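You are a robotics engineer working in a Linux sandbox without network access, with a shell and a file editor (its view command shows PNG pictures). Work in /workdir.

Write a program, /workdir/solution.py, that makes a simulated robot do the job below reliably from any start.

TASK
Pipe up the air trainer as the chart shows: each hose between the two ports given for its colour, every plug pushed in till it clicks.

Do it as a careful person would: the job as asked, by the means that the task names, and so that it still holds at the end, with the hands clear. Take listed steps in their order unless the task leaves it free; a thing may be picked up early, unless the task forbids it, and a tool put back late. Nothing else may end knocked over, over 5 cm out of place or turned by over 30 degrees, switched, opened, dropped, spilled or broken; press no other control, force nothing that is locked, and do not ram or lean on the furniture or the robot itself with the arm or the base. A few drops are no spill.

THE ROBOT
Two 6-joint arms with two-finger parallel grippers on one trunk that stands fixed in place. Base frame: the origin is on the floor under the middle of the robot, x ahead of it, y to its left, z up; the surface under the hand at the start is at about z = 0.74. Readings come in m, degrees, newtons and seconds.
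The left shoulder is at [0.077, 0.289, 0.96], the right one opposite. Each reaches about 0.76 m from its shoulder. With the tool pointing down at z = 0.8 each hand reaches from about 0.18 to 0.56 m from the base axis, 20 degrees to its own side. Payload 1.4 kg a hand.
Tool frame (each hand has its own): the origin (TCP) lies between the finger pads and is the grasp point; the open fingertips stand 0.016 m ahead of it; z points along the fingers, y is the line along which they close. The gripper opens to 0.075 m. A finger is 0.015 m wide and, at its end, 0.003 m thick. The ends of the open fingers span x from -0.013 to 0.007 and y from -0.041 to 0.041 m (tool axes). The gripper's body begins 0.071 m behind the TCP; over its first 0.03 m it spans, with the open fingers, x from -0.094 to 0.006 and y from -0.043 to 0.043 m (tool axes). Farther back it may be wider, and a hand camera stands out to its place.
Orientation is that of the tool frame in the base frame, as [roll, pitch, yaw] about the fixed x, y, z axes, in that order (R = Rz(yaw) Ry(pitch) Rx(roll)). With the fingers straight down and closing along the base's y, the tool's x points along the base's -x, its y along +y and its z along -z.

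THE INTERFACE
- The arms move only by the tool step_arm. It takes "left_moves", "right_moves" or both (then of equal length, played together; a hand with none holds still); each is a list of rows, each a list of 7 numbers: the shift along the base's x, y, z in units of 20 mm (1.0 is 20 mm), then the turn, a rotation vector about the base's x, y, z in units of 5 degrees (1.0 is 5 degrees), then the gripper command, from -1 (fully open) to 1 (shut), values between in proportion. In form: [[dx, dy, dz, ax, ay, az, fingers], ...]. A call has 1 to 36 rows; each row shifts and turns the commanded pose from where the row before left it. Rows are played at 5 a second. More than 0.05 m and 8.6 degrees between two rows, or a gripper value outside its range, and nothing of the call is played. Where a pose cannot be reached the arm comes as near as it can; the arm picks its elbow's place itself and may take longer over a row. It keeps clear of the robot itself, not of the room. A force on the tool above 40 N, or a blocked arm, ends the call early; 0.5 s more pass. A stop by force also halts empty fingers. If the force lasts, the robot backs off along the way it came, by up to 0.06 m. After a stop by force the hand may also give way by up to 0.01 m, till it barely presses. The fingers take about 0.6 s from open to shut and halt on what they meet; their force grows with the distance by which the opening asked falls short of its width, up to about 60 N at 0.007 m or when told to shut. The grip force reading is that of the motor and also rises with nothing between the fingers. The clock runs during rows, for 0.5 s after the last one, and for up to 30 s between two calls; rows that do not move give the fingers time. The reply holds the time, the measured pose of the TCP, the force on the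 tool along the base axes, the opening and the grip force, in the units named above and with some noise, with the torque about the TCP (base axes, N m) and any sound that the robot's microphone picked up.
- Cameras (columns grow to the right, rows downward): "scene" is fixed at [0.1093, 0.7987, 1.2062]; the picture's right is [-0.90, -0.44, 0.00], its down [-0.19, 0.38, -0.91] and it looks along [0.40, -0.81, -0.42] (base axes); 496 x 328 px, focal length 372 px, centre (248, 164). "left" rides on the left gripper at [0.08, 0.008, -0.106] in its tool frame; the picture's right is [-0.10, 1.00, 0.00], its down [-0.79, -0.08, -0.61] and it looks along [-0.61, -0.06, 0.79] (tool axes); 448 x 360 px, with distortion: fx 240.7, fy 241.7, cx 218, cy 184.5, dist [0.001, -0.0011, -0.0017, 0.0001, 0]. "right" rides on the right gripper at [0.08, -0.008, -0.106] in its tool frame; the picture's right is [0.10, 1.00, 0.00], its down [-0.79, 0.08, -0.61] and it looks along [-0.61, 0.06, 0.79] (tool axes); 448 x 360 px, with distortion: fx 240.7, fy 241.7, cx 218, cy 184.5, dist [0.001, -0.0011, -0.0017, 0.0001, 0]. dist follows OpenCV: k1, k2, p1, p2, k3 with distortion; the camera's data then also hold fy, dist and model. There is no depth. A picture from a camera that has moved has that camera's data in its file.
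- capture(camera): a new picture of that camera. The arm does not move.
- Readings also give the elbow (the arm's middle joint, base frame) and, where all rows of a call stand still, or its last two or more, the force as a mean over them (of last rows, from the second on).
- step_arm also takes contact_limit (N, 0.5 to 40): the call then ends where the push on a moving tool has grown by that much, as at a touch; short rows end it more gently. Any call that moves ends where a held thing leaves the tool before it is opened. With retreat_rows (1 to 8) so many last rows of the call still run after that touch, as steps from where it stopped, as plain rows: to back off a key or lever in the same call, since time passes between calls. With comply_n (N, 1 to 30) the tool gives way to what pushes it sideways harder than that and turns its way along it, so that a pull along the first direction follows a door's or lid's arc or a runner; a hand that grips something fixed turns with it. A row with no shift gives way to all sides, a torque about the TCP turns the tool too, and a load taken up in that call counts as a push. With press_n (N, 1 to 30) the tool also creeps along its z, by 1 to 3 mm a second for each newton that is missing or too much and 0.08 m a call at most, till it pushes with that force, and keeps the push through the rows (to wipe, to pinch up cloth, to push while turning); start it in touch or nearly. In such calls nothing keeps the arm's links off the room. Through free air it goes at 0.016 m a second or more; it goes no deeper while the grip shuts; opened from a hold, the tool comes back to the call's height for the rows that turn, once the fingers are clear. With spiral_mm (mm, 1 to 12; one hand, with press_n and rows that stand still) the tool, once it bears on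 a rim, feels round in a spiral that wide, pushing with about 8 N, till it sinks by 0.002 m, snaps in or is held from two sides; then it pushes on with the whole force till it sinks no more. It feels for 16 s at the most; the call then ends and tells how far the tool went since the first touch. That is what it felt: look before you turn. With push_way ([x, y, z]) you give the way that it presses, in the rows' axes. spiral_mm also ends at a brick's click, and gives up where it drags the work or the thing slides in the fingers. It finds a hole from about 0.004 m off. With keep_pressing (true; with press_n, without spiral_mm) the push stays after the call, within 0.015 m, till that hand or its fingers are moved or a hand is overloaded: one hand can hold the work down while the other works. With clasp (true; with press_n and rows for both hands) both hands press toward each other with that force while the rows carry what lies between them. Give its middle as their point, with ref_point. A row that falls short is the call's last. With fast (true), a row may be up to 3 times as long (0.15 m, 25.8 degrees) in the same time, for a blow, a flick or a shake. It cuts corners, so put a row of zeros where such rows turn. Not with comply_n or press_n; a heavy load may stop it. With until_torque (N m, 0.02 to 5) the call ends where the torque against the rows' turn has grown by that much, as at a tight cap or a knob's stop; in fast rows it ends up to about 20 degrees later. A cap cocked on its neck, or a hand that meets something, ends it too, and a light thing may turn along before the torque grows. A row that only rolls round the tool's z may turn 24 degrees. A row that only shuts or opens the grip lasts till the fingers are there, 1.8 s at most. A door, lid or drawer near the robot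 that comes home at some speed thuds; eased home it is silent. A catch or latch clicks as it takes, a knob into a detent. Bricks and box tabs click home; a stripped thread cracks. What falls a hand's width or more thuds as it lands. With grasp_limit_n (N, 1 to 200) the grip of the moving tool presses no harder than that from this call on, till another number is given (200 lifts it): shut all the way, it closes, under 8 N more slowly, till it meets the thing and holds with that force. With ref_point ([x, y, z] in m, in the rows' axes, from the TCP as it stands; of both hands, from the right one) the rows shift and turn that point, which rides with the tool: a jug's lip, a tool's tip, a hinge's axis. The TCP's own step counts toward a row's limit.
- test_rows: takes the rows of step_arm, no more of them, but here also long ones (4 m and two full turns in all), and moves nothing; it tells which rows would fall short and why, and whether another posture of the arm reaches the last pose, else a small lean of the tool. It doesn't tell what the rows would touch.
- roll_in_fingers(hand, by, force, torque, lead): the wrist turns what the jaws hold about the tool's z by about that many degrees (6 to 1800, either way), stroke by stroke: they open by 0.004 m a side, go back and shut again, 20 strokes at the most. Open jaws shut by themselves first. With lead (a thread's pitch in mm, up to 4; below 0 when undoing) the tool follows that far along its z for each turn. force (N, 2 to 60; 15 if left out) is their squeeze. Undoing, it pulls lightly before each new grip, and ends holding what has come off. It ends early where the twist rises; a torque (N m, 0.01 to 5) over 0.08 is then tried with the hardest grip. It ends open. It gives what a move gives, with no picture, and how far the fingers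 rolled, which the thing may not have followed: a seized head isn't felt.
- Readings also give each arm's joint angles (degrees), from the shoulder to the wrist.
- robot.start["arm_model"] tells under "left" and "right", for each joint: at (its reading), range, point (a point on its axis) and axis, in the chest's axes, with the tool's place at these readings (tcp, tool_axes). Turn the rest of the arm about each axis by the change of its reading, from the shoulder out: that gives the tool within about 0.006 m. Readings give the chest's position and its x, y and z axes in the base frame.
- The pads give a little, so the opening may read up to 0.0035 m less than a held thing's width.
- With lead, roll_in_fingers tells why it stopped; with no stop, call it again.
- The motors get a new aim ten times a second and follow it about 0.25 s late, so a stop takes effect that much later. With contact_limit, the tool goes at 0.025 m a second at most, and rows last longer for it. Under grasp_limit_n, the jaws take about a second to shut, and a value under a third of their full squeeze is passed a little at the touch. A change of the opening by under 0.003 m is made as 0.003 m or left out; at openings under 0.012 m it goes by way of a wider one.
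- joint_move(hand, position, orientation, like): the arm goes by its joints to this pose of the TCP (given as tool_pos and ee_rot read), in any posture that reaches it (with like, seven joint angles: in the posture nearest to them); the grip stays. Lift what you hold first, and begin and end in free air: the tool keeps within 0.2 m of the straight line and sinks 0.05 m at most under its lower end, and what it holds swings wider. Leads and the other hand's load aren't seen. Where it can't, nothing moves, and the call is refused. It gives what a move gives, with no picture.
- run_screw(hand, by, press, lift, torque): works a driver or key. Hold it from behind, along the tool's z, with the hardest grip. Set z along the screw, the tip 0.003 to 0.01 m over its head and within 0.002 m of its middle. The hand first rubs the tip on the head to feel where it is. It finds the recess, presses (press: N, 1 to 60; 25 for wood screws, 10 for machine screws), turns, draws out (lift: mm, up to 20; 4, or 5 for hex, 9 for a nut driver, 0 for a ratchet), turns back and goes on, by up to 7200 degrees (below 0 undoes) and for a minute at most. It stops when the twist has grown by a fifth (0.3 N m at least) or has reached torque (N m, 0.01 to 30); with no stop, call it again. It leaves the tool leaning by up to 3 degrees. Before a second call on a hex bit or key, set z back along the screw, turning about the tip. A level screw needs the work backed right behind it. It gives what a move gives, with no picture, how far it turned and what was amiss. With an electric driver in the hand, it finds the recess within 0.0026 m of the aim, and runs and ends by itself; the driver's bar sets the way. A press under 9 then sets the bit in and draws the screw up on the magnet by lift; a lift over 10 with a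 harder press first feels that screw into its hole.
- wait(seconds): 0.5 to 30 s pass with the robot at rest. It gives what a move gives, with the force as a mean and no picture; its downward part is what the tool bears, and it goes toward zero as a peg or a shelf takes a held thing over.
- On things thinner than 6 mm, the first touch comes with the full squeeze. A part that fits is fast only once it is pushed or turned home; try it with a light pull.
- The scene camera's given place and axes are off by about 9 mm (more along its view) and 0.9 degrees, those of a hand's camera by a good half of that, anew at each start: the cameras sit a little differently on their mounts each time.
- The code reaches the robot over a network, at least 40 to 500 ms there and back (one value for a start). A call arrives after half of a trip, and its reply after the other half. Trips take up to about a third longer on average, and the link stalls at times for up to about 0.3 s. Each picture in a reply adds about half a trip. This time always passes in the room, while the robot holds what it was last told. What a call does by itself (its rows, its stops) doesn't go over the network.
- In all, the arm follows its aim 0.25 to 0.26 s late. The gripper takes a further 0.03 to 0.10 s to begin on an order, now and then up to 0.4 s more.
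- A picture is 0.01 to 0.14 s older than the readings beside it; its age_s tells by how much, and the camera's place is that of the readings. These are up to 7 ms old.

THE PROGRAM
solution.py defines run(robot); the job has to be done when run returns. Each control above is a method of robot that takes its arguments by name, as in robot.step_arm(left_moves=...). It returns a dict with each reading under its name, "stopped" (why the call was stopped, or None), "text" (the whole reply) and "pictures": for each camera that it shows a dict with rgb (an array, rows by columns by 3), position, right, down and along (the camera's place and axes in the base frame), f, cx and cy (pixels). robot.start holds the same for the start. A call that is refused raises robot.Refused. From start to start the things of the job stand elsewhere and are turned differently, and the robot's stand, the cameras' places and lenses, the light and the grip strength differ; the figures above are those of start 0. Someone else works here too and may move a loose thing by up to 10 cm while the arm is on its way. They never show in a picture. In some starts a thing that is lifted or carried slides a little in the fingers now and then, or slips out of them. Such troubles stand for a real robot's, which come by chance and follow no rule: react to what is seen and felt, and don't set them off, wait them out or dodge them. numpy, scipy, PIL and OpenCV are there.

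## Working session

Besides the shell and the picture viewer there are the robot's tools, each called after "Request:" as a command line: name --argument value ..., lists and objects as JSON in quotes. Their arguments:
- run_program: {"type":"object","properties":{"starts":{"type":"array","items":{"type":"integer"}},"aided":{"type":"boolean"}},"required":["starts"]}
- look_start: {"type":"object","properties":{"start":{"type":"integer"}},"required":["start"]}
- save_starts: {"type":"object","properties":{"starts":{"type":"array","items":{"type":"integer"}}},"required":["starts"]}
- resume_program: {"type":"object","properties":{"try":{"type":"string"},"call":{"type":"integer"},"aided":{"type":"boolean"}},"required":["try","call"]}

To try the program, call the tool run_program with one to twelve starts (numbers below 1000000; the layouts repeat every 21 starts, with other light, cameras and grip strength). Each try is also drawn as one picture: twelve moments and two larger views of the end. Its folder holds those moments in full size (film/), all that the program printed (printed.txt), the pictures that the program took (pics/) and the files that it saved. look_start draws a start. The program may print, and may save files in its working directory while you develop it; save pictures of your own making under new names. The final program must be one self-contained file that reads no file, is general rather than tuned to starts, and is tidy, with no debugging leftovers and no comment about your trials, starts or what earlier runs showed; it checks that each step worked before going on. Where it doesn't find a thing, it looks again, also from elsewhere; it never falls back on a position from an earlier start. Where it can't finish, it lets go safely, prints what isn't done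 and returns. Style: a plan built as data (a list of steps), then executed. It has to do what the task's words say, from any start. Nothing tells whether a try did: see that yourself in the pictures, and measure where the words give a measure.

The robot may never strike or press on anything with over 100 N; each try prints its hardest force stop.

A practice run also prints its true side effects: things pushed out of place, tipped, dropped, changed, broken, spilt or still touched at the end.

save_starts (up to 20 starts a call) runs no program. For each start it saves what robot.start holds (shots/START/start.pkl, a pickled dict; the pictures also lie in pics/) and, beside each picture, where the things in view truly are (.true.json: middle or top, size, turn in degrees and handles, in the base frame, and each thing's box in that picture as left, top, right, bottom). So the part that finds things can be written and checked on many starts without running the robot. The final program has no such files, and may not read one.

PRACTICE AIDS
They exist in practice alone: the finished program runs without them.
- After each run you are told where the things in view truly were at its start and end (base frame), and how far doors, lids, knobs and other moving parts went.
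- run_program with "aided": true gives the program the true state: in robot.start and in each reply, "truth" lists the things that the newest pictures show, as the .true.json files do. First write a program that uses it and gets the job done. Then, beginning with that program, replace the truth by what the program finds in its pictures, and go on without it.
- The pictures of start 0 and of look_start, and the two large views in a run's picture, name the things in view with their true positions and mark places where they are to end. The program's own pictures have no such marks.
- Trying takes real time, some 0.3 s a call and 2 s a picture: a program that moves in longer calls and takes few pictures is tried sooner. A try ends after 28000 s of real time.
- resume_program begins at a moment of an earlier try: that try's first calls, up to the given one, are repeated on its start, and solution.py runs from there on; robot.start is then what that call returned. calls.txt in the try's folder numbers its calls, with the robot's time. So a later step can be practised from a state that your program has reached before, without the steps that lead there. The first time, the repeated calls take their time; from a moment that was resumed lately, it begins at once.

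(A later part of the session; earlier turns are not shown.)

Request:
run_program --starts '[4209,4210,4211,4212,4213,4214,4215,4216,4217,4218,4219,4220]' --aided true

```text
start 4209: the program ran to its end; ended at 1166 s after 817 calls; force stops 0; side effects: none; picture: runs/032_start4209/film.png
truly, at the start (base frame, m): blue hose middle [0.503, 0.337, 0.743]; blue hose plug middle [0.425, 0.423, 0.747], turned -124.0 degrees; blue hose plug middle [0.393, 0.377, 0.747], turned -124.0 degrees; green hose middle [0.464, 0.215, 0.771]; green hose plug middle [0.408, 0.272, 0.747], turned -108.0 degrees; green hose plug middle [0.39, 0.219, 0.747], turned -108.0 degrees; red hose middle [0.526, -0.256, 0.743]; red hose plug middle [0.432, -0.25, 0.747], turned -72.0 degrees; red hose plug middle [0.449, -0.303, 0.747], turned -72.0 degrees; yellow hose middle [0.61, -0.361, 0.743]; yellow hose plug middle [0.518, -0.361, 0.747], turned -73.0 degrees; yellow hose plug middle [0.534, -0.414, 0.747], turned -73.0 degrees; trainer push button middle [0.475, 0.04, 0.799], slid to -0.0 (shut 0.0, open 0.004)
truly, at the end (base frame, m): blue hose middle [0.606, 0.071, 0.82]; blue hose plug middle [0.58, -0.035, 0.812], turned -126.0 degrees; blue hose plug middle [0.575, 0.17, 0.812], turned -11.0 degrees; green hose middle [0.503, 0.14, 0.873]; green hose plug middle [0.485, 0.17, 0.812], turned 6.0 degrees; green hose plug middle [0.475, 0.085, 0.812], turned 177.0 degrees; red hose middle [0.551, -0.021, 0.832]; red hose plug middle [0.58, 0.02, 0.812], turned -51.0 degrees; red hose plug middle [0.475, -0.005, 0.812], turned -51.0 degrees; yellow hose middle [0.533, -0.078, 0.827]; yellow hose plug middle [0.58, -0.09, 0.812], turned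 -124.0 degrees; yellow hose plug middle [0.475, -0.085, 0.812], turned -36.0 degrees; trainer push button middle [0.475, 0.04, 0.799], slid to -0.0 (shut 0.0, open 0.004)
truly, parts that move: trainer push button slides from 0 (shut) to 4 (open) mm: -0 at the start, -0 to -0 on the way, -0 at the end
817 1166s real 4199 MB 158

start 4210: the program ran to its end; ended at 1045 s after 787 calls; force stops 0; side effects: none; picture: runs/032_start4210/film.png
truly, at the start (base frame, m): blue hose middle [0.477, 0.4, 0.743]; blue hose plug middle [0.383, 0.469, 0.747], turned -112.0 degrees; blue hose plug middle [0.361, 0.417, 0.747], turned -112.0 degrees; green hose middle [0.46, 0.272, 0.743]; green hose plug middle [0.405, 0.343, 0.747], turned -124.0 degrees; green hose plug middle [0.374, 0.296, 0.747], turned -124.0 degrees; red hose middle [0.427, -0.258, 0.743]; red hose plug middle [0.356, -0.198, 0.747], turned -113.0 degrees; red hose plug middle [0.336, -0.251, 0.747], turned -112.0 degrees; yellow hose middle [0.439, -0.385, 0.743]; yellow hose plug middle [0.361, -0.336, 0.747], turned -105.0 degrees; yellow hose plug middle [0.347, -0.39, 0.747], turned -105.0 degrees; trainer push button middle [0.475, 0.04, 0.799], slid to -0.0 (shut 0.0, open 0.004)
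truly, at the end (base frame, m): blue hose middle [0.606, 0.071, 0.819]; blue hose plug middle [0.58, -0.035, 0.813], turned -155.0 degrees; blue hose plug middle [0.575, 0.17, 0.812], turned 5.0 degrees; green hose middle [0.513, 0.124, 0.881]; green hose plug middle [0.485, 0.17, 0.812], turned -111.0 degrees; green hose plug middle [0.475, 0.085, 0.812], turned 172.0 degrees; red hose middle [0.534, 0.012, 0.827]; red hose plug middle [0.475, -0.005, 0.812], turned -141.0 degrees; yellow hose middle [0.544, -0.058, 0.878]; yellow hose plug middle [0.475, -0.085, 0.813], turned -7.0 degrees; yellow hose plug middle [0.58, -0.09, 0.812], turned -40.0 degrees; trainer push button middle [0.475, 0.04, 0.799], slid to -0.0 (shut 0.0, open 0.004)
truly, parts that move: trainer push button slides from 0 (shut) to 4 (open) mm: -0 at the start, -0 to -0 on the way, -0 at the end
the red plug does not lie as expected
787 1045s real 3750 MB 161

start 4211: the program ran to its end; ended at 921 s after 625 calls; force stops 0; side effects: none; picture: runs/032_start4211/film.png
truly, at the start (base frame, m): blue hose middle [0.439, 0.418, 0.743]; blue hose plug middle [0.324, 0.397, 0.747], turned -66.0 degrees; blue hose plug middle [0.347, 0.346, 0.747], turned -66.0 degrees; green hose middle [0.497, 0.304, 0.743]; green hose plug middle [0.408, 0.294, 0.747], turned -65.0 degrees; green hose plug middle [0.432, 0.243, 0.747], turned -65.0 degrees; red hose middle [0.448, -0.262, 0.743]; red hose plug middle [0.355, -0.278, 0.747], turned -58.0 degrees; red hose plug middle [0.385, -0.326, 0.747], turned -59.0 degrees; yellow hose middle [0.584, -0.449, 0.743]; yellow hose plug middle [0.495, -0.423, 0.747], turned -89.0 degrees; yellow hose plug middle [0.496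, -0.479, 0.747], turned -89.0 degrees; trainer push button middle [0.475, 0.04, 0.799], slid to -0.0 (shut 0.0, open 0.004)
truly, at the end (base frame, m): blue hose middle [0.598, 0.075, 0.817]; blue hose plug middle [0.58, -0.035, 0.812], turned -117.0 degrees; blue hose plug middle [0.575, 0.17, 0.812], turned 4.0 degrees; green hose middle [0.52, 0.122, 0.87]; green hose plug middle [0.485, 0.17, 0.812], turned -130.0 degrees; green hose plug middle [0.475, 0.085, 0.812], turned -140.0 degrees; red hose middle [0.532, 0.009, 0.824]; red hose plug middle [0.475, -0.005, 0.812], turned -141.0 degrees; red hose plug middle [0.58, 0.02, 0.812], turned -52.0 degrees; yellow hose middle [0.536, -0.076, 0.83]; yellow hose plug middle [0.58, -0.09, 0.812], turned -133.0 degrees; yellow hose plug middle [0.475, -0.085, 0.812], turned -35.0 degrees; trainer push button middle [0.475, 0.04, 0.799], slid to -0.0 (shut 0.0, open 0.004)
truly, parts that move: trainer push button slides from 0 (shut) to 4 (open) mm: -0 at the start, -0 to -0 on the way, -0 at the end
625 921s real 3144 MB 156

start 4212: the program ran to its end; ended at 929 s after 610 calls; force stops 0; side effects: none; picture: runs/032_start4212/film.png
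truly, at the start (base frame, m): blue hose middle [0.522, 0.345, 0.743]; blue hose plug middle [0.446, 0.434, 0.747], turned -125.0 degrees; blue hose plug middle [0.413, 0.388, 0.747], turned -125.0 degrees; green hose middle [0.439, 0.268, 0.743]; green hose plug middle [0.35, 0.281, 0.747], turned -80.0 degrees; green hose plug middle [0.36, 0.226, 0.747], turned -80.0 degrees; red hose middle [0.667, -0.273, 0.743]; red hose plug middle [0.578, -0.293, 0.747], turned -95.0 degrees; yellow hose middle [0.434, -0.26, 0.743]; yellow hose plug middle [0.339, -0.259, 0.747], turned -68.0 degrees; yellow hose plug middle [0.36, -0.311, 0.747], turned -68.0 degrees; trainer push button middle [0.475, 0.04, 0.799], slid to -0.0 (shut 0.0, open 0.004)
truly, at the end (base frame, m): blue hose middle [0.635, 0.065, 0.846]; blue hose plug middle [0.575, 0.17, 0.812], turned -129.0 degrees; blue hose plug middle [0.58, -0.035, 0.812], turned -143.0 degrees; green hose middle [0.514, 0.122, 0.879]; green hose plug middle [0.485, 0.17, 0.812], turned -127.0 degrees; green hose plug middle [0.475, 0.085, 0.812], turned -171.0 degrees; red hose middle [0.553, -0.007, 0.828]; red hose plug middle [0.58, 0.02, 0.812], turned -51.0 degrees; red hose plug middle [0.475, -0.005, 0.812], turned -20.0 degrees; yellow hose middle [0.535, -0.086, 0.826]; yellow hose plug middle [0.58, -0.09, 0.812], turned -120.0 degrees; yellow hose plug middle [0.475, -0.085, 0.812], turned -40.0 degrees; trainer push button middle [0.475, 0.04, 0.799], slid to -0.0 (shut 0.0, open 0.004)
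truly, parts that move: trainer push button slides from 0 (shut) to 4 (open) mm: -0 at the start, -0 to -0 on the way, -0 at the end
610 929s real 3221 MB 159

start 4213: the program ran to its end; ended at 1159 s after 615 calls; force stops 0; side effects: none; picture: runs/032_start4213/film.png
truly, at the start (base frame, m): blue hose middle [0.515, 0.431, 0.743]; blue hose plug middle [0.407, 0.476, 0.747], turned -98.0 degrees; blue hose plug middle [0.4, 0.42, 0.747], turned -99.0 degrees; green hose middle [0.605, 0.376, 0.744]; green hose plug middle [0.515, 0.39, 0.747], turned -80.0 degrees; green hose plug middle [0.526, 0.334, 0.747], turned -80.0 degrees; red hose middle [0.635, -0.234, 0.743]; red hose plug middle [0.544, -0.252, 0.747], turned -61.0 degrees; red hose plug middle [0.572, -0.301, 0.747], turned -61.0 degrees; yellow hose middle [0.528, -0.26, 0.743]; yellow hose plug middle [0.438, -0.241, 0.747], turned -84.0 degrees; yellow hose plug middle [0.444, -0.297, 0.747], turned -85.0 degrees; trainer push button middle [0.475, 0.09, 0.799], slid to -0.0 (shut 0.0, open 0.004)
truly, at the end (base frame, m): blue hose middle [0.591, 0.126, 0.818]; blue hose plug middle [0.575, 0.22, 0.812], turned -31.0 degrees; green hose middle [0.489, 0.185, 0.832]; green hose plug middle [0.475, 0.135, 0.812], turned -138.0 degrees; green hose plug middle [0.484, 0.22, 0.813], turned -37.0 degrees; red hose middle [0.529, 0.065, 0.825]; red hose plug middle [0.475, 0.045, 0.812], turned -111.0 degrees; red hose plug middle [0.58, 0.07, 0.812], turned -68.0 degrees; yellow hose middle [0.534, -0.032, 0.826]; yellow hose plug middle [0.58, -0.04, 0.812], turned -119.0 degrees; yellow hose plug middle [0.475, -0.035, 0.812], turned -35.0 degrees; trainer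 push button middle [0.475, 0.09, 0.799], slid to -0.0 (shut 0.0, open 0.004)
truly, parts that move: trainer push button slides from 0 (shut) to 4 (open) mm: -0 at the start, -0 to -0 on the way, -0 at the end
615 1159s real 3859 MB 158

start 4214: the program ran to its end; ended at 937 s after 610 calls; force stops 0; side effects: none; picture: runs/032_start4214/film.png
truly, at the start (base frame, m): blue hose middle [0.435, 0.441, 0.743]; blue hose plug middle [0.323, 0.41, 0.747], turned -61.0 degrees; blue hose plug middle [0.35, 0.361, 0.747], turned -61.0 degrees; green hose middle [0.402, 0.24, 0.743]; green hose plug middle [0.336, 0.273, 0.747], turned -119.0 degrees; green hose plug middle [0.31, 0.224, 0.747], turned -119.0 degrees; red hose middle [0.609, -0.295, 0.743]; red hose plug middle [0.519, -0.275, 0.747], turned -84.0 degrees; red hose plug middle [0.525, -0.331, 0.747], turned -84.0 degrees; yellow hose middle [0.461, -0.374, 0.743]; yellow hose plug middle [0.376, -0.34, 0.747], turned -94.0 degrees; yellow hose plug middle [0.371, -0.396, 0.747], turned -94.0 degrees; trainer push button middle [0.475, 0.04, 0.799], slid to -0.0 (shut 0.0, open 0.004)
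truly, at the end (base frame, m): blue hose middle [0.598, 0.075, 0.817]; blue hose plug middle [0.58, -0.035, 0.812], turned -113.0 degrees; blue hose plug middle [0.574, 0.17, 0.812], turned 5.0 degrees; green hose middle [0.524, 0.13, 0.857]; green hose plug middle [0.485, 0.17, 0.813], turned -107.0 degrees; green hose plug middle [0.475, 0.085, 0.812], turned -169.0 degrees; red hose middle [0.529, 0.016, 0.824]; red hose plug middle [0.475, -0.005, 0.812], turned -110.0 degrees; red hose plug middle [0.58, 0.02, 0.812], turned -70.0 degrees; yellow hose middle [0.543, -0.061, 0.882]; yellow hose plug middle [0.475, -0.085, 0.812], turned -36.0 degrees; yellow hose plug middle [0.58, -0.09, 0.812], turned -28.0 degrees; trainer push button middle [0.475, 0.04, 0.799], slid to -0.0 (shut 0.0, open 0.004)
truly, parts that move: trainer push button slides from 0 (shut) to 4 (open) mm: -0 at the start, -0 to -0 on the way, -0 at the end
the green plug does not lie as expected
610 937s real 3152 MB 160

start 4215: the program ran to its end; ended at 1219 s after 739 calls; force stops 0; side effects: none; picture: runs/032_start4215/film.png
truly, at the start (base frame, m): blue hose middle [0.551, 0.447, 0.743]; blue hose plug middle [0.469, 0.53, 0.747], turned -121.0 degrees; blue hose plug middle [0.44, 0.482, 0.747], turned -122.0 degrees; green hose middle [0.42, 0.314, 0.743]; green hose plug middle [0.336, 0.346, 0.747], turned -92.0 degrees; green hose plug middle [0.334, 0.29, 0.747], turned -92.0 degrees; red hose middle [0.489, -0.272, 0.743]; red hose plug middle [0.416, -0.216, 0.747], turned -110.0 degrees; red hose plug middle [0.397, -0.268, 0.747], turned -110.0 degrees; yellow hose middle [0.563, -0.389, 0.743]; yellow hose plug middle [0.491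, -0.331, 0.747], turned -111.0 degrees; yellow hose plug middle [0.471, -0.383, 0.747], turned -111.0 degrees; trainer push button middle [0.475, 0.09, 0.799], slid to -0.0 (shut 0.0, open 0.004)
truly, at the end (base frame, m): blue hose middle [0.614, 0.122, 0.825]; blue hose plug middle [0.58, 0.015, 0.812], turned -160.0 degrees; blue hose plug middle [0.575, 0.22, 0.812], turned 8.0 degrees; green hose middle [0.512, 0.173, 0.881]; green hose plug middle [0.485, 0.22, 0.813], turned -120.0 degrees; green hose plug middle [0.475, 0.135, 0.812], turned 173.0 degrees; red hose middle [0.55, 0.026, 0.846]; red hose plug middle [0.58, 0.07, 0.813], turned -49.0 degrees; red hose plug middle [0.475, 0.045, 0.812], turned -53.0 degrees; yellow hose middle [0.541, -0.017, 0.891]; yellow hose plug middle [0.475, -0.035, 0.812], turned 9.0 degrees; yellow hose plug middle [0.58, -0.04, 0.813], turned -32.0 degrees; trainer push button middle [0.475, 0.09, 0.799], slid to -0.0 (shut 0.0, open 0.004)
truly, parts that move: trainer push button slides from 0 (shut) to 4 (open) mm: -0 at the start, -0 to -0 on the way, -0 at the end
the red plug did not go into main valve PILOT
739 1219s real 4291 MB 161

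start 4216: the program ran to its end; ended at 1061 s after 669 calls; force stops 0; side effects: none; picture: runs/032_start4216/film.png
truly, at the start (base frame, m): blue hose middle [0.428, 0.425, 0.743]; blue hose plug middle [0.32, 0.383, 0.747], turned -55.0 degrees; blue hose plug middle [0.352, 0.337, 0.747], turned -55.0 degrees; green hose middle [0.541, 0.308, 0.743]; green hose plug middle [0.466, 0.353, 0.747], turned -107.0 degrees; green hose plug middle [0.45, 0.299, 0.747], turned -107.0 degrees; red hose middle [0.574, -0.199, 0.743]; red hose plug middle [0.478, -0.192, 0.747], turned -63.0 degrees; red hose plug middle [0.503, -0.242, 0.747], turned -63.0 degrees; yellow hose middle [0.538, -0.35, 0.743]; yellow hose plug middle [0.448, -0.372, 0.747], turned -58.0 degrees; yellow hose plug middle [0.478, -0.42, 0.747], turned -58.0 degrees; trainer push button middle [0.475, 0.09, 0.799], slid to -0.0 (shut 0.0, open 0.004)
truly, at the end (base frame, m): blue hose middle [0.636, 0.116, 0.851]; blue hose plug middle [0.575, 0.22, 0.812], turned -112.0 degrees; blue hose plug middle [0.58, 0.015, 0.812], turned -152.0 degrees; green hose middle [0.516, 0.173, 0.877]; green hose plug middle [0.485, 0.22, 0.812], turned -128.0 degrees; green hose plug middle [0.475, 0.135, 0.812], turned 176.0 degrees; red hose middle [0.548, 0.028, 0.828]; red hose plug middle [0.58, 0.07, 0.812], turned -49.0 degrees; red hose plug middle [0.475, 0.045, 0.812], turned -50.0 degrees; yellow hose middle [0.539, -0.018, 0.841]; yellow hose plug middle [0.58, -0.04, 0.812], turned -168.0 degrees; yellow hose plug middle [0.475, -0.035, 0.812], turned -21.0 degrees; trainer push button middle [0.475, 0.09, 0.799], slid to -0.0 (shut 0.0, open 0.004)
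truly, parts that move: trainer push button slides from 0 (shut) to 4 (open) mm: -0 at the start, -0 to -0 on the way, -0 at the end
the blue plug does not lie as expected
669 1061s real 3799 MB 160

start 4217: the program ran to its end; ended at 1002 s after 630 calls; force stops 0; side effects: none; picture: runs/032_start4217/film.png
truly, at the start (base frame, m): blue hose middle [0.434, 0.37, 0.743]; blue hose plug middle [0.331, 0.397, 0.747], turned -106.0 degrees; blue hose plug middle [0.316, 0.343, 0.747], turned -106.0 degrees; green hose middle [0.487, 0.319, 0.743]; green hose plug middle [0.398, 0.324, 0.747], turned -75.0 degrees; green hose plug middle [0.413, 0.27, 0.747], turned -75.0 degrees; red hose middle [0.631, -0.255, 0.743]; red hose plug middle [0.538, -0.241, 0.747], turned -77.0 degrees; red hose plug middle [0.551, -0.296, 0.747], turned -77.0 degrees; yellow hose middle [0.61, -0.37, 0.743]; yellow hose plug middle [0.519, -0.352, 0.747], turned -84.0 degrees; yellow hose plug middle [0.525, -0.408, 0.747], turned -84.0 degrees; trainer push button middle [0.475, 0.04, 0.799], slid to -0.0 (shut 0.0, open 0.004)
truly, at the end (base frame, m): blue hose middle [0.582, 0.076, 0.822]; blue hose plug middle [0.58, -0.034, 0.814], turned -100.0 degrees; blue hose plug middle [0.575, 0.17, 0.812], turned -12.0 degrees; green hose middle [0.491, 0.136, 0.832]; green hose plug middle [0.475, 0.085, 0.812], turned -136.0 degrees; green hose plug middle [0.484, 0.17, 0.812], turned -34.0 degrees; red hose middle [0.555, -0.015, 0.83]; red hose plug middle [0.475, -0.005, 0.812], turned -30.0 degrees; yellow hose middle [0.532, -0.08, 0.826]; yellow hose plug middle [0.58, -0.09, 0.812], turned -120.0 degrees; yellow hose plug middle [0.474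, -0.085, 0.812], turned -34.0 degrees; trainer push button middle [0.475, 0.04, 0.799], slid to -0.0 (shut 0.0, open 0.004)
truly, parts that move: trainer push button slides from 0 (shut) to 4 (open) mm: -0 at the start, -0 to -0 on the way, -0 at the end
630 1002s real 3501 MB 159

start 4218: the program ran to its end; ended at 1062 s after 610 calls; force stops 0; side effects: none; picture: runs/032_start4218/film.png
truly, at the start (base frame, m): blue hose middle [0.48, 0.334, 0.743]; blue hose plug middle [0.377, 0.389, 0.747], turned -105.0 degrees; blue hose plug middle [0.363, 0.335, 0.747], turned -105.0 degrees; green hose middle [0.521, 0.263, 0.744]; green hose plug middle [0.453, 0.322, 0.747], turned -114.0 degrees; green hose plug middle [0.43, 0.266, 0.747], turned -114.0 degrees; red hose middle [0.553, -0.306, 0.743]; red hose plug middle [0.48, -0.249, 0.747], turned -110.0 degrees; red hose plug middle [0.461, -0.302, 0.747], turned -110.0 degrees; yellow hose middle [0.545, -0.43, 0.743]; yellow hose plug middle [0.455, -0.411, 0.747], turned -84.0 degrees; yellow hose plug middle [0.46, -0.467, 0.747], turned -84.0 degrees; trainer push button middle [0.475, 0.04, 0.799], slid to -0.0 (shut 0.0, open 0.004)
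truly, at the end (base frame, m): blue hose middle [0.61, 0.074, 0.827]; blue hose plug middle [0.58, -0.035, 0.812], turned -122.0 degrees; blue hose plug middle [0.575, 0.17, 0.812], turned 5.0 degrees; green hose middle [0.516, 0.123, 0.877]; green hose plug middle [0.485, 0.17, 0.812], turned -127.0 degrees; green hose plug middle [0.475, 0.085, 0.812], turned 175.0 degrees; red hose middle [0.552, -0.018, 0.829]; red hose plug middle [0.58, 0.02, 0.812], turned -52.0 degrees; red hose plug middle [0.475, -0.005, 0.812], turned -44.0 degrees; yellow hose middle [0.538, -0.068, 0.838]; yellow hose plug middle [0.58, -0.09, 0.812], turned -140.0 degrees; yellow hose plug middle [0.474, -0.085, 0.812], turned -34.0 degrees; trainer push button middle [0.475, 0.04, 0.799], slid to -0.0 (shut 0.0, open 0.004)
truly, parts that move: trainer push button slides from 0 (shut) to 4 (open) mm: -0 at the start, -0 to -0 on the way, -0 at the end
the green plug does not lie as expected
610 1062s real 3719 MB 156

start 4219: the program ran to its end; ended at 918 s after 629 calls; force stops 0; side effects: none; picture: runs/032_start4219/film.png
truly, at the start (base frame, m): blue hose middle [0.469, 0.398, 0.743]; blue hose plug middle [0.353, 0.389, 0.747], turned -72.0 degrees; blue hose plug middle [0.37, 0.336, 0.747], turned -72.0 degrees; green hose middle [0.546, 0.379, 0.745]; green hose plug middle [0.46, 0.404, 0.747], turned -88.0 degrees; green hose plug middle [0.463, 0.348, 0.747], turned -87.0 degrees; red hose middle [0.451, -0.199, 0.759]; red hose plug middle [0.399, -0.123, 0.747], turned -115.0 degrees; red hose plug middle [0.376, -0.174, 0.747], turned -114.0 degrees; yellow hose middle [0.508, -0.249, 0.743]; yellow hose plug middle [0.418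, -0.229, 0.747], turned -86.0 degrees; yellow hose plug middle [0.422, -0.285, 0.747], turned -86.0 degrees; trainer push button middle [0.475, 0.09, 0.799], slid to -0.0 (shut 0.0, open 0.004)
truly, at the end (base frame, m): blue hose middle [0.596, 0.126, 0.821]; blue hose plug middle [0.575, 0.22, 0.812], turned 6.0 degrees; green hose middle [0.517, 0.17, 0.845]; green hose plug middle [0.475, 0.135, 0.812], turned 129.0 degrees; green hose plug middle [0.485, 0.22, 0.812], turned 5.0 degrees; red hose middle [0.524, 0.083, 0.851]; red hose plug middle [0.58, 0.07, 0.812], turned -50.0 degrees; red hose plug middle [0.475, 0.045, 0.812], turned 131.0 degrees; yellow hose middle [0.534, -0.029, 0.827]; yellow hose plug middle [0.58, -0.04, 0.812], turned -124.0 degrees; yellow hose plug middle [0.475, -0.035, 0.812], turned -32.0 degrees; trainer push button middle [0.475, 0.09, 0.799], slid to -0.0 (shut 0.0, open 0.004)
truly, parts that move: trainer push button slides from 0 (shut) to 4 (open) mm: -0 at the start, -0 to -0 on the way, -0 at the end
the green plug does not lie as expected
629 918s real 3163 MB 158

start 4220: the program ran to its end; ended at 1007 s after 591 calls; force stops 0; side effects: none; picture: runs/032_start4220/film.png
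truly, at the start (base frame, m): blue hose middle [0.47, 0.369, 0.743]; blue hose plug middle [0.36, 0.408, 0.747], turned -96.0 degrees; blue hose plug middle [0.354, 0.352, 0.747], turned -96.0 degrees; green hose middle [0.425, 0.285, 0.743]; green hose plug middle [0.337, 0.301, 0.747], turned -82.0 degrees; green hose plug middle [0.345, 0.246, 0.747], turned -82.0 degrees; red hose middle [0.487, -0.258, 0.743]; red hose plug middle [0.393, -0.262, 0.747], turned -65.0 degrees; red hose plug middle [0.417, -0.313, 0.747], turned -65.0 degrees; yellow hose middle [0.512, -0.368, 0.743]; yellow hose plug middle [0.42, -0.371, 0.747], turned -71.0 degrees; yellow hose plug middle [0.438, -0.424, 0.747], turned -71.0 degrees; trainer push button middle [0.475, 0.04, 0.799], slid to -0.0 (shut 0.0, open 0.004)
truly, at the end (base frame, m): blue hose middle [0.603, 0.075, 0.829]; blue hose plug middle [0.58, -0.035, 0.813], turned -114.0 degrees; blue hose plug middle [0.575, 0.17, 0.812], turned 5.0 degrees; green hose middle [0.511, 0.123, 0.882]; green hose plug middle [0.485, 0.17, 0.812], turned -131.0 degrees; green hose plug middle [0.475, 0.085, 0.812], turned -169.0 degrees; red hose middle [0.552, -0.019, 0.828]; red hose plug middle [0.58, 0.02, 0.812], turned -51.0 degrees; red hose plug middle [0.475, -0.005, 0.812], turned -49.0 degrees; yellow hose middle [0.538, -0.067, 0.838]; yellow hose plug middle [0.58, -0.09, 0.812], turned -136.0 degrees; yellow hose plug middle [0.475, -0.085, 0.812], turned -34.0 degrees; trainer push button middle [0.475, 0.04, 0.799], slid to -0.0 (shut 0.0, open 0.004)
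truly, parts that move: trainer push button slides from 0 (shut) to 4 (open) mm: -0 at the start, -0 to -0 on the way, -0 at the end
591 1007s real 3454 MB 157
```

```bash
cd /workdir && python3 dev/sum.py 032 | cut -c1-330
```

```text
== 032_start4209

 18 pick_up red: L t12a58 R t14a54 |80 pl..T[0.4,0.5,-3.4].p.p...T-8.0 |105 prp*p |119 pl....T[-0.7,-1.1,-4.1].p.p...T-8.3 |145 prp*p
 157 pick_up blue: R t4a58 L t19a66 |237 pl........T[0.6,0.1,-3.8].p...T-9.4 |271 prp*p |284 pl.....T[0.5,0.7,-3.5].p...F-8.9.p.p.p.p.p...T[1.4,0.0,-4.7].p...F-8.8.p.p.p.p.p.p...F[-10.7,7.3,-8.7].p.p.....F[11.1,-7.7,-3.0].p....T[2.9,-1.4,-2.8].p.p.p...T-8.9 |434 prp*p
 446 pick_up yellow: L t6a54 R t17a54 |519 pl.....T[-0.1,-1.5,-3.0].p...T-8.7 |545 prp*p |558 pl....T[0.7,0.1,-2.8].p.p...T-8.1 |584 prp*p
 598 pick_up green: R t25a66 L t16a54 |668 pl..F[-9.3,20.7,16.1]......T[4.3,5.9,-3.0].p.p...F-10.0.p.....T[-1.9,-2.0,-3.0].p.p.p...T-9.8 |744 prppppppp*p |778 pl...T[0.5,0.4,-3.0].p.p.p...T-8.6 |805 prp*p [817 1166s real 4199 MB 158]
== 032_start4210

 18 pick_up red:
   X 20 fetch the red plug does not lie as expected
   
 20 pick_up red: L t5a54 R t18a54 |100 pl....T[1.5,-1.0,-3.4].p...T-8.3 |123 prp*p |134 pl..F[-9.1,-9.3,-8.4].p....T[2.6,1.9,-4.0].p.p.p...T-9.7 |179 prpp*p
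 194 pick_up blue: R t3a58 L t19a66 |282 pl.....T[1.3,1.6,-3.1].p...T-8.3 |306 prp*p |320 pl..T[-5.3,1.7,-7.5].p.p...F-8.0.p.p...........F[8.1,-6.2,-2.9].p.p.p.p...F[-9.0,6.9,-6.9].p....T[9.3,-7.4,-0.3].p.p.p.p.p.p...T-9.0 |442 prp*p
 454 pick_up yellow: L t8a66 R t25a54 |548 pl.......T[1.8,1.8,-4.2].p...T-8.6 |579 prp*p |592 pl.....T[2.7,-1.7,-3.9].p...T-9.1 |620 pr*p
 631 pick_up green: R t6a66 L t15a54 |711 pl.....T[1.2,0.0,-3.0].p.p...T-8.9 |738 prp*p |752 pl....T[2.8,-2.2,-3.0].p...T-9.5 |775 pr*p [787 1045s real 3750 MB 161]
== 032_start4211

 18 pick_up red: L t7a54 R t21a54 |79 pl......T[-0.3,0.7,-3.8].p...T-8.4 |107 prp*p |121 pl....T[-0.4,-0.8,-2.9].p.p.p...T-10.0 |154 prp*p
 168 pick_up blue: R t4a54 L t22a66 |251 pl......T[0.9,1.2,-2.9].p.p.p...T-9.5 |285 prp*p |297 pl.....T[1.8,-1.0,-3.5].p.p.p...T-8.7 |328 prp*p
 339 pick_up yellow: L t5a54 R t18a54 |397 pl.....T[-0.3,-1.4,-2.7].p...T-8.3 |421 prp*p |435 pl...T[0.6,-0.2,-2.9].p.p.p...T-8.5 |462 prp*p
 476 pick_up green: R t10a62 L t26a54 |539 pl....T[0.2,-0.2,-3.9].p.p.p...T-9.7 |571 prp*p |584 pl....T[1.1,-0.6,-3.5].p.p.p...T-8.6 |613 prp*p [625 921s real 3144 MB 156]
== 032_start4212

 18 pick_up red: L t6a66 R t12a54 |77 pl.....T[0.5,0.5,-0.7].p.p...T-8.6 |107 pr*p |116 pl...T[-0.8,-1.2,-3.5].p.p...T-8.2 |143 prp*p
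 154 pick_up blue: R t4a62 L t15a54 |243 pl...T[0.3,-0.6,-4.0].p...T-8.8 |263 prp*p |277 pl..T[-0.9,1.9,-3.0].p.p.p...T-9.8 |303 prp*p
 314 pick_up yellow: L t3a54 R t21a54 |387 pl......T[0.1,-0.6,-3.9].p...T-8.6 |416 prp*p |429 pl...T[0.4,0.7,-3.2].p.p...T-8.2 |455 prp*p
 469 pick_up green: R t7a66 L t19a54 |532 pl...T[-1.4,-1.5,-2.9].p.p...T-8.8 |559 prp*p |569 pl...T[0.8,0.4,-3.5].p.p...T-8.6 |596 prp*p [610 929s real 3221 MB 159]
== 032_start4213

 18 pick_up red: L t6a54 R t13a54 |86 pl....T[-0.7,1.1,-2.9].p.p.p...T-8.8 |115 prp*p |126 pl....T[-1.2,-1.6,-3.5].p...T-8.5 |150 prp*p
 164 pick_up blue: R t3a54 L t19a58 |232 pl.......T[0.9,0.7,-3.5].p...T-8.3 |264 prp*p |278 pl......T[0.5,0.0,-3.3].p...T-8.5 |308 prp*p
 317 pick_up yellow: L t5a54 R t20a54 |380 pl.......T[-0.6,-1.8,-4.5].p...T-8.5 |410 prp*p |424 pl....T[1.4,-0.8,-3.2].p...T-8.7 |451 prp*p
 463 pick_up green: R t6a54 L t15a54 |529 pl....T[-0.1,-0.6,-3.2].p.p.p...T-9.5 |557 prpp*p |572 pl......T[1.0,-0.5,-3.8].p...T-8.3 |601 prp*p [615 1159s real 3859 MB 158]
== 032_start4214

 18 pick_up red: L t6a54 R t15a54 |84 pl......T[1.1,-0.7,-3.2].p...T-8.4 |112 prp*p |126 pl...T[0.1,-0.4,-3.7].p.p...T-8.6 |150 prp*p
 163 pick_up blue: R t4a54 L t23a66 |243 pl.....T[0.4,0.3,-3.2].p.p.p...T-9.3 |273 prp*p |283 pl....T[-0.4,0.2,-3.1].p.p.p...T-9.0 |315 prp*p
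 328 pick_up yellow: L t8a66 R t23a54 |398 pl...T[-0.2,-1.4,-3.1].p...T-8.4 |418 prp*p |431 pl...T[-1.1,1.0,-3.6].p...T-8.6 |453 prp*p
 467 pick_up green:
   X 469 fetch the green plug does not lie as expected
   
 469 pick_up green: R t25a54 L t24a54 |540 pl..T[-1.5,-1.7,-3.5].p.p...T-8.8 |561 prp*p |575 pl...T[-0.6,0.9,-3.3].p...T-9.1 |597 pr*p [610 937s real 3152 MB 160]
== 032_start4215

 18 pick_up red: L t7a66 R t20a54 |82 pl.....F[5.6,-5.6,-0.2].......F[3.5,-8.7,-4.2].p.........F[-16.1,-6.1,-3.9].p....F[3.2,-8.6,-4.2].p.......F[7.2,-6.1,-1.0].
   X 189 plug_in the red plug did not go into main valve PILOT
    L t27a54 |218 pl..T[-4.7,5.1,-4.5].p.*pT-7.4 |237 pr |238 pl....T[-1.2,-1.5,-3.8].p.p...T-9.0 |264 prp*p
 276 pick_up blue: R t3a58 L t20a66 |350 pl.......T[0.7,-0.4,-0.6].p.p.p.p.p.p...T-9.7 |397 prp*p |410 pl.....T[-1.7,0.6,-3.9].p.p...T-8.1 |440 prp*p
 452 pick_up yellow: L t5a66 R t14a54 |525 pl..T[-1.2,-3.1,-3.9].p...T-8.9 |546 pr*p |558 pl..T[-2.9,1.9,-3.7].p...T-9.3 |577 prp*p
 590 pick_up green: R t8a62 L t15a54 |665 pl.....T[2.0,1.2,-3.4].p.p.p...T-8.7 |698 prp*p |707 pl..T[-2.5,2.0,-3.7].p...T-9.3 |727 pr*p [739 1219s real 4291 MB 161]
== 032_start4216

 18 pick_up red: L t21a54 R t13a54 |84 pl......T[1.2,-0.7,-2.9].p...T-8.6 |112 prp*p |125 pl....T[0.1,-0.4,-3.6].p.p...T-9.0 |152 prp*p
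 164 pick_up blue:
   X 167 fetch the blue plug does not lie as expected
   
 167 pick_up blue: R t4a62 L t21a54 |261 pl......T[1.3,1.8,-2.8].p...T-8.4 |291 prp*p |303 pl.....T[-0.8,1.1,-3.8].p...T-9.0 |329 prp*p
 340 pick_up yellow: L t3a54 R t20a54 |406 pl......T[0.4,-0.2,-3.8].p...T-9.0 |436 prp*p |449 pl....T[0.4,-0.3,-3.2].p.p.p...T-10.6 |481 prp*p
 494 pick_up green: R t12a62 L t20a54 |576 pl.....T[2.4,1.6,-3.9].p.p.p...T-9.5 |608 prp*p |621 pl.....T[-0.3,0.5,-3.0].p.p.p...T-9.4 |655 prp*p [669 1061s real 3799 MB 160]
== 032_start4217

 18 pick_up red: L t12a58 R t10a54 |88 pl....T[1.1,-0.7,-3.3].p.p.p.p...T-9.6 |122 prp*p |136 pl..T[0.4,-0.1,-3.2].p.p...T-8.3 |161 prp*p
 174 pick_up blue: R t9a54 L t22a66 |233 pl...T[-0.3,-1.1,-4.1].p...T-9.4 |253 prppppppp*p |284 pl......T[1.6,-0.6,-3.9].p.p.p...T-10.0 |320 pr*p
 332 pick_up yellow: L t4a54 R t15a54 |403 pl....T[-0.2,-1.1,-3.2].p...T-8.4 |427 prp*p |440 pl...T[0.2,-0.0,-2.9].p.p.p...T-8.9 |469 prp*p
 483 pick_up green: R t7a54 L t20a54 |545 pl...T[0.5,0.1,-3.2].p...T-8.2 |568 prp*p |581 pl.....T[1.4,-0.8,-3.0].p.p.p...T-9.0 |615 prp*p [630 1002s real 3501 MB 159]
== 032_start4218

 18 pick_up red: L t7a66 R t18a54 |86 pl.....T[1.0,-1.0,-3.0].p.p...T-8.4 |114 prp*p |124 pl....T[-1.9,-2.1,-3.3].p.p...T-8.8 |151 prp*p
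 165 pick_up blue: R t5a54 L t21a66 |233 pl......T[-0.3,-1.1,-3.4].p...T-8.8 |259 prp*p |272 pl.....F[3.8,-2.8,-1.2]....T[3.9,-2.8,-2.6].p.p.p...T-11.2 |318 pr*p
 326 pick_up yellow: L t5a54 R t19a54 |388 pl.....T[-0.2,-1.0,-2.9].p...T-8.6 |412 prp*p |425 pl...T[1.2,-0.6,-2.8].p.p.p...T-9.4 |452 prp*p
 464 pick_up green:
   X 466 fetch the green plug does not lie as expected
   
 466 pick_up green: R t9a62 L t19a54 |527 pl....T[-0.8,-1.1,-3.5].p.p.p...T-8.3 |559 prp*p |573 pl..T[-1.9,2.0,-3.7].p.p...T-8.1 |597 prp*p [610 1062s real 3719 MB 156]
== 032_start4219

 18 pick_up red: R t8a66 L t29a54 |84 pl..T[-1.9,2.5,-3.8].p.p...T-8.9 |105 prp*p |116 pl.....T[-0.5,-1.1,-3.4].p.p...T-8.6 |147 prp*p
 159 pick_up blue: R t5a54 L t25a66 |240 pl.....T[0.5,0.3,-3.1].p.p.p...T-8.6 |270 prpp*p |284 pl..F[-7.5,2.4,-7.8].p.p....T[3.1,-3.1,-2.5].p.p.p...T-8.4 |328 pr*p
 336 pick_up yellow: L t6a54 R t20a54 |403 pl.....T[0.2,-0.6,-4.0].p...T-8.6 |431 prp*p |444 pl...T[0.7,-0.3,-3.5].p.p...T-8.0 |468 prp*p
 482 pick_up green:
   X 484 fetch the green plug does not lie as expected
   
 484 pick_up green: R t9a58 L t16a54 |544 pl....T[1.4,0.8,-3.1].p.p.p...T-8.9 |572 prpp*p |586 pl.....T[-0.0,0.2,-3.2].p.p...T-8.1 |616 prp*p [629 918s real 3163 MB 158]
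== 032_start4220

 18 pick_up red: L t11a58 R t14a54 |77 pl..T[0.0,0.7,-2.9].p.p...T-8.1 |101 prp*p |114 pl...T[-0.0,-0.7,-3.4].p.p...T-8.7 |138 prp*p
 150 pick_up blue: R t4a58 L t20a66 |231 pl....T[0.7,0.4,-4.1].p...T-9.4 |253 pr*p |265 pl....T[0.5,0.0,-3.5].p.p.p...T-9.4 |297 prp*p
 310 pick_up yellow: L t7a54 R t20a54 |382 pl.....T[0.4,-0.3,-3.2].p...T-8.6 |406 prp*p |419 pl...T[0.0,0.4,-3.8].p...T-8.5 |443 prp*p
 456 pick_up green: R t7a66 L t18a54 |518 pl...T[-0.6,-1.0,-3.5].p.p...T-8.7 |544 prp*p |557 pl...T[-0.8,1.2,-4.1].p...T-8.3 |578 prp*p [591 1007s real 3454 MB 157]
```

```bash
cd /workdir && awk '$1>=205 && $1<=345' runs/032_start4209/trace.txt | grep -v -e sight -e '     push' | cut -c1-190
```

```text
207 304s < at_rest [right blue] =  L(425 4 1244 t96 a70 g13.0) <361 -15 867 t3> <426 6 1241 t97>
209 308s < close_on [right] = True L(425 4 1244 t96 a70 g13.0) R(365 -16 866 t5 a58 g13.8) <362 -15 867 t4> <426 6 1241 t97>
210 308s < take_hanging  = None L(425 4 1244 t96 a70 g13.0) R(366 -16 866 t5 a58 g13.8) <362 -15 867 t4> <426 6 1241 t97>
210 308s > let_hang right left blue
213 319s < let_hang  = None R(362 -28 1192 t12 a58 g13.8) <357 -23 1193 t13> <341 -6 890 t18>
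213 319s > take_hanging left blue
219 324s < at_rest [left blue] =  R(361 -28 1193 t12 a58 g13.8) <357 -23 1194 t13> <343 -4 889 t19>
225 330s < at_rest [left blue] =  R(361 -28 1193 t12 a58 g13.8) <357 -23 1194 t13> <343 -4 889 t19>
225 330s   hose [332.2, -12.5, 1007.0] [16.0, 28.0, 0.0]
225 330s < side_grasp [left] = [P(351 -0 866 az-147 el19) P(335 -2 899 az-30 el74)] R(361 -28 1193 t12 a58 g13.8) <357 -23 1194 t13> <343 -4 889 t19>
232 337s < at_rest [left blue] =  R(361 -28 1193 t12 a58 g13.8) <357 -23 1194 t13> <343 -4 889 t19>
236 343s < close_on [left] = True L(344 -5 888 t19 a66 g14.0) R(361 -28 1193 t12 a58 g13.8) <357 -23 1194 t13> <342 -5 888 t19>
237 343s < take_hanging  = None L(344 -5 888 t19 a66 g14.0) R(361 -28 1193 t12 a58 g13.8) <357 -23 1194 t13> <342 -5 888 t19>
237 343s < hand_over  = None L(344 -5 888 t19 a66 g14.0) R(361 -28 1193 t12 a58 g13.8) <357 -23 1194 t13> <342 -5 888 t19>
237 343s > plug_in blue main valve IN
237 343s < approach [right main valve IN] = 68 L(344 -5 888 t19 a66 g14.0) R(361 -28 1193 t12 a58 g13.8) <357 -23 1194 t13> <342 -5 888 t19>
237 343s < standby [left blue] = P(547 182 910 az-25 el66) L(344 -5 888 t19 a66 g14.0) R(361 -28 1193 t12 a58 g13.8) <357 -23 1194 t13> <342 -5 888 t19>
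242 352s < line_up [right blue] = None L(552 177 898 t1 a66 g14.0) R(580 -38 833 t0 a58 g13.8) <576 -37 832 t1> <550 175 900 t1>
246 356s < line_up [right blue] = None L(552 177 898 t1 a66 g14.0) R(579 -40 827 t0 a58 g13.8) <575 -39 827 t1> <550 175 899 t1>
247 356s < tip_offset [right main valve IN] = [-4.6, -4.3, 0.2] L(552 177 898 t1 a66 g14.0) R(579 -40 827 t0 a58 g13.8) <575 -39 827 t1> <550 175 899 t1>
249 360s < tip_offset [right main valve IN] = [-0.9, -7.7, -0.0] L(552 177 898 t1 a66 g14.0) R(582 -42 826 t0 a58 g13.8) <578 -43 827 t1> <550 175 899 t1>
251 365s < tip_offset [right main valve IN] = [-2.2, -7.3, -0.0] L(552 177 898 t1 a66 g14.0) R(581 -42 826 t0 a58 g13.7) <577 -42 827 t1> <550 175 899 t1>
253 369s < tip_offset [right main valve IN] = [-0.5, -5.9, 0.0] L(552 177 898 t1 a66 g14.0) R(583 -40 826 t1 a58 g13.7) <579 -41 827 t1> <550 175 899 t1>
255 373s < tip_offset [right main valve IN] = [0.5, -3.6, 1.4] L(552 177 898 t1 a66 g14.0) R(583 -38 828 t1 a58 g13.7) <579 -38 828 t1> <550 175 899 t1>
257 378s < tip_offset [right main valve IN] = [-0.3, -0.5, -1.2] L(552 177 898 t1 a66 g14.0) R(582 -35 825 t1 a58 g13.7) <578 -35 826 t2> <550 175 899 t1>
259 382s < tip_offset [right main valve IN] = [0.5, -0.2, -2.6] L(552 177 897 t1 a66 g14.0) R(583 -35 824 t1 a58 g13.7) <579 -35 824 t2> <550 175 898 t1>
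261 386s < tip_offset [right main valve IN] = [0.6, 0.1, -3.8] L(552 177 897 t1 a66 g14.0) R(583 -34 822 t1 a58 g13.7) <579 -35 823 t2> <550 175 898 t1>
261 386s < feel_in [right main valve IN] = True L(552 177 897 t1 a66 g14.0) R(583 -34 822 t1 a58 g13.7) <579 -35 823 t2> <550 175 898 t1>
262 386s < tip_offset [right main valve IN] = [0.6, 0.1, -3.8] L(552 177 897 t1 a66 g14.0) R(583 -35 822 t1 a58 g13.7) <579 -35 823 t2> <550 175 898 t1>
264 391s < push [right] = True L(552 177 897 t1 a66 g14.0) R(584 -37 816 t1 a58 g13.7) <580 -35 818 t1> <550 175 898 t1>
265 391s < tip_offset [right main valve IN] = [0.5, -0.1, -9.3] L(552 177 897 t1 a66 g14.0) R(584 -35 817 t1 a58 g13.7) <580 -35 818 t1> <550 175 898 t1>
267 393s < tip_offset [right main valve IN] = [0.6, -0.1, -9.3] L(552 177 897 t1 a66 g14.0) R(583 -35 817 t3 a58 g13.7) <579 -35 818 t3> <550 175 898 t1>
269 395s < tip_offset [right main valve IN] = [0.5, -0.1, -9.4] L(552 177 897 t1 a66 g14.0) R(584 -36 817 t1 a58 g13.7) <580 -35 818 t1> <550 175 898 t1>
270 396s < sink [right main valve IN] = True L(552 177 897 t1 a66 g14.0) R(582 -33 818 t1 a58 g13.7) <580 -35 818 t1> <550 175 898 t1>
271 398s < release [right] = None L(552 177 897 t1 a66 g14.0) <580 -35 818 t1> <550 175 898 t1>
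271 398s < plug_in  = None L(552 177 897 t1 a66 g14.0) <580 -35 818 t1> <550 175 898 t1>
271 398s > press_home blue main valve IN
277 406s < straddle [right blue main valve IN] = P(582 -35 792 az0 el0) L(552 177 897 t1 a66 g14.0) <580 -35 818 t1> <550 176 898 t1>
278 408s < close_on [right] = True L(552 177 897 t1 a66 g14.0) R(583 -35 817 t0 a30 g13.8) <580 -35 818 t1> <550 176 898 t1>
278 408s < seize [right blue main valve IN] = P(582 -35 792 az0 el0) L(552 177 897 t1 a66 g14.0) R(583 -35 817 t0 a30 g13.8) <580 -35 818 t1> <550 176 898 t1>
280 411s < push [right] = True L(552 177 897 t1 a66 g14.0) R(581 -34 814 t1 a30 g13.7) <579 -35 816 t2> <550 176 898 t1>
281 414s    ! play ['heard: snap'] 
282 415s < push [right] = True L(553 177 897 t1 a66 g14.0) R(581 -34 809 t3 a30 g13.7) <579 -35 812 t3> <550 176 898 t1>
283 418s < release [right] = None L(553 177 897 t1 a66 g14.0) <579 -35 812 t2> <550 176 898 t1>
284 419s < press_home  = None L(553 177 897 t1 a66 g14.0) <580 -35 812 t2> <550 176 898 t1>
284 419s > plug_in blue supply A
284 419s < approach [left supply A] = -40 L(553 177 897 t1 a66 g14.0) <580 -35 812 t2> <550 176 898 t1>
290 428s < line_up [left blue] = None L(574 173 835 t1 a66 g14.0) <580 -35 812 t1> <572 172 836 t1>
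294 432s < line_up [left blue] = None L(574 173 830 t0 a66 g14.0) <580 -35 812 t1> <573 173 830 t0>
295 432s < tip_offset [left supply A] = [-2.8, 3.9, 3.7] L(574 173 830 t0 a66 g14.0) <580 -35 812 t1> <573 173 830 t0>
297 437s < tip_offset [left supply A] = [-0.0, 2.9, 0.3] L(576 173 826 t0 a66 g14.0) <580 -35 812 t1> <574 173 827 t1>
299 441s < tip_offset [left supply A] = [-0.2, 0.7, -0.8] L(576 170 825 t0 a66 g14.0) <580 -35 812 t1> <574 170 826 t1>
301 445s < tip_offset [left supply A] = [0.5, 0.6, -2.4] L(577 170 824 t0 a66 g14.0) <580 -35 812 t1> <575 170 824 t1>
303 449s < tip_offset [left supply A] = [0.5, 0.7, -3.5] L(577 170 823 t0 a66 g14.0) <580 -35 812 t1> <575 170 823 t0>
303 449s < feel_in [left supply A] = True L(577 170 823 t0 a66 g14.0) <580 -35 812 t1> <575 170 823 t0>
304 449s < tip_offset [left supply A] = [0.5, 0.7, -3.5] L(577 170 823 t0 a66 g14.0) <580 -35 812 t1> <575 170 823 t0>
306 454s < push [left] = True L(578 174 817 t1 a66 g14.0) <580 -35 812 t1> <575 170 818 t1>
307 454s < tip_offset [left supply A] = [1.5, 3.9, -9.2] L(578 174 817 t1 a66 g14.0) <580 -35 812 t1> <575 170 818 t1>
309 456s < tip_offset [left supply A] = [2.4, 4.9, -9.6] L(579 175 817 t2 a66 g14.0) <580 -35 812 t1> <576 171 818 t2>
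311 458s < tip_offset [left supply A] = [0.3, 0.8, -8.9] L(577 170 818 t1 a66 g14.0) <580 -35 812 t1> <575 170 818 t1>
312 459s < sink [left supply A] = False L(578 174 817 t1 a66 g14.0) <580 -35 812 t1> <575 170 818 t0>
313 459s < tip_offset [left supply A] = [1.9, 4.3, -9.4] L(578 174 817 t1 a66 g14.0) <580 -35 812 t1> <575 170 818 t0>
315 462s < push [left] = True L(579 173 818 t2 a66 g14.0) <580 -35 812 t1> <576 170 818 t1>
316 462s < tip_offset [left supply A] = [1.6, 3.1, -8.4] L(579 173 818 t2 a66 g14.0) <580 -35 812 t1> <576 170 818 t1>
318 466s < push [left] = True L(579 171 818 t2 a66 g14.0) <580 -35 812 t1> <576 170 818 t2>
319 466s < tip_offset [left supply A] = [1.4, 1.2, -8.1] L(579 171 818 t2 a66 g14.0) <580 -35 812 t1> <576 170 818 t2>
321 470s < push [left] = True L(579 171 819 t2 a66 g14.0) <580 -35 812 t1> <576 170 818 t2>
322 470s < tip_offset [left supply A] = [1.4, 1.4, -7.8] L(579 171 819 t2 a66 g14.0) <580 -35 812 t1> <576 170 818 t2>
324 474s < push [left] = True L(579 171 821 t2 a66 g14.0) <580 -35 812 t1> <576 170 820 t2>
325 474s < tip_offset [left supply A] = [0.9, 0.4, -6.6] L(578 170 820 t3 a66 g14.0) <580 -35 812 t1> <576 170 820 t2>
327 479s < push [left] = True L(612 156 881 t1 a66 g14.0) <580 -35 812 t1> <609 156 880 t1>
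328 479s < tip_offset [left supply A] = [35.5, -13.8, 55.0] L(612 156 881 t1 a66 g14.0) <580 -35 812 t1> <607 156 877 t2>
328 479s < pull_out [left supply A] = True L(612 156 881 t1 a66 g14.0) <580 -35 812 t1> <607 156 877 t2>
333 486s < line_up [left blue] = None L(578 170 834 t0 a66 g14.0) <580 -35 812 t1> <575 167 834 t0>
336 488s < line_up [left blue] = None L(577 169 830 t0 a66 g14.0) <580 -35 812 t1> <576 168 832 t0>
337 488s < tip_offset [left supply A] = [0.9, -1.1, 5.5] L(577 169 832 t1 a66 g14.0) <580 -35 812 t1> <576 168 832 t0>
339 492s < tip_offset [left supply A] = [1.4, 0.0, -4.7] L(578 170 821 t1 a66 g14.0) <580 -35 812 t1> <576 170 822 t1>
339 492s < feel_in [left supply A] = True L(578 170 821 t1 a66 g14.0) <580 -35 812 t1> <576 170 822 t1>
340 492s < tip_offset [left supply A] = [1.4, 0.1, -4.7] L(578 170 822 t1 a66 g14.0) <580 -35 812 t1> <576 170 822 t1>
342 497s < push [left] = True L(578 170 817 t1 a66 g14.0) <580 -35 812 t1> <576 170 818 t1>
343 497s < tip_offset [left supply A] = [1.1, 0.1, -9.0] L(578 170 817 t1 a66 g14.0) <580 -35 812 t1> <576 170 818 t1>
345 499s < tip_offset [left supply A] = [2.2, 2.8, -9.5] L(579 173 817 t2 a66 g14.0) <580 -35 812 t1> <576 170 818 t2>
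```

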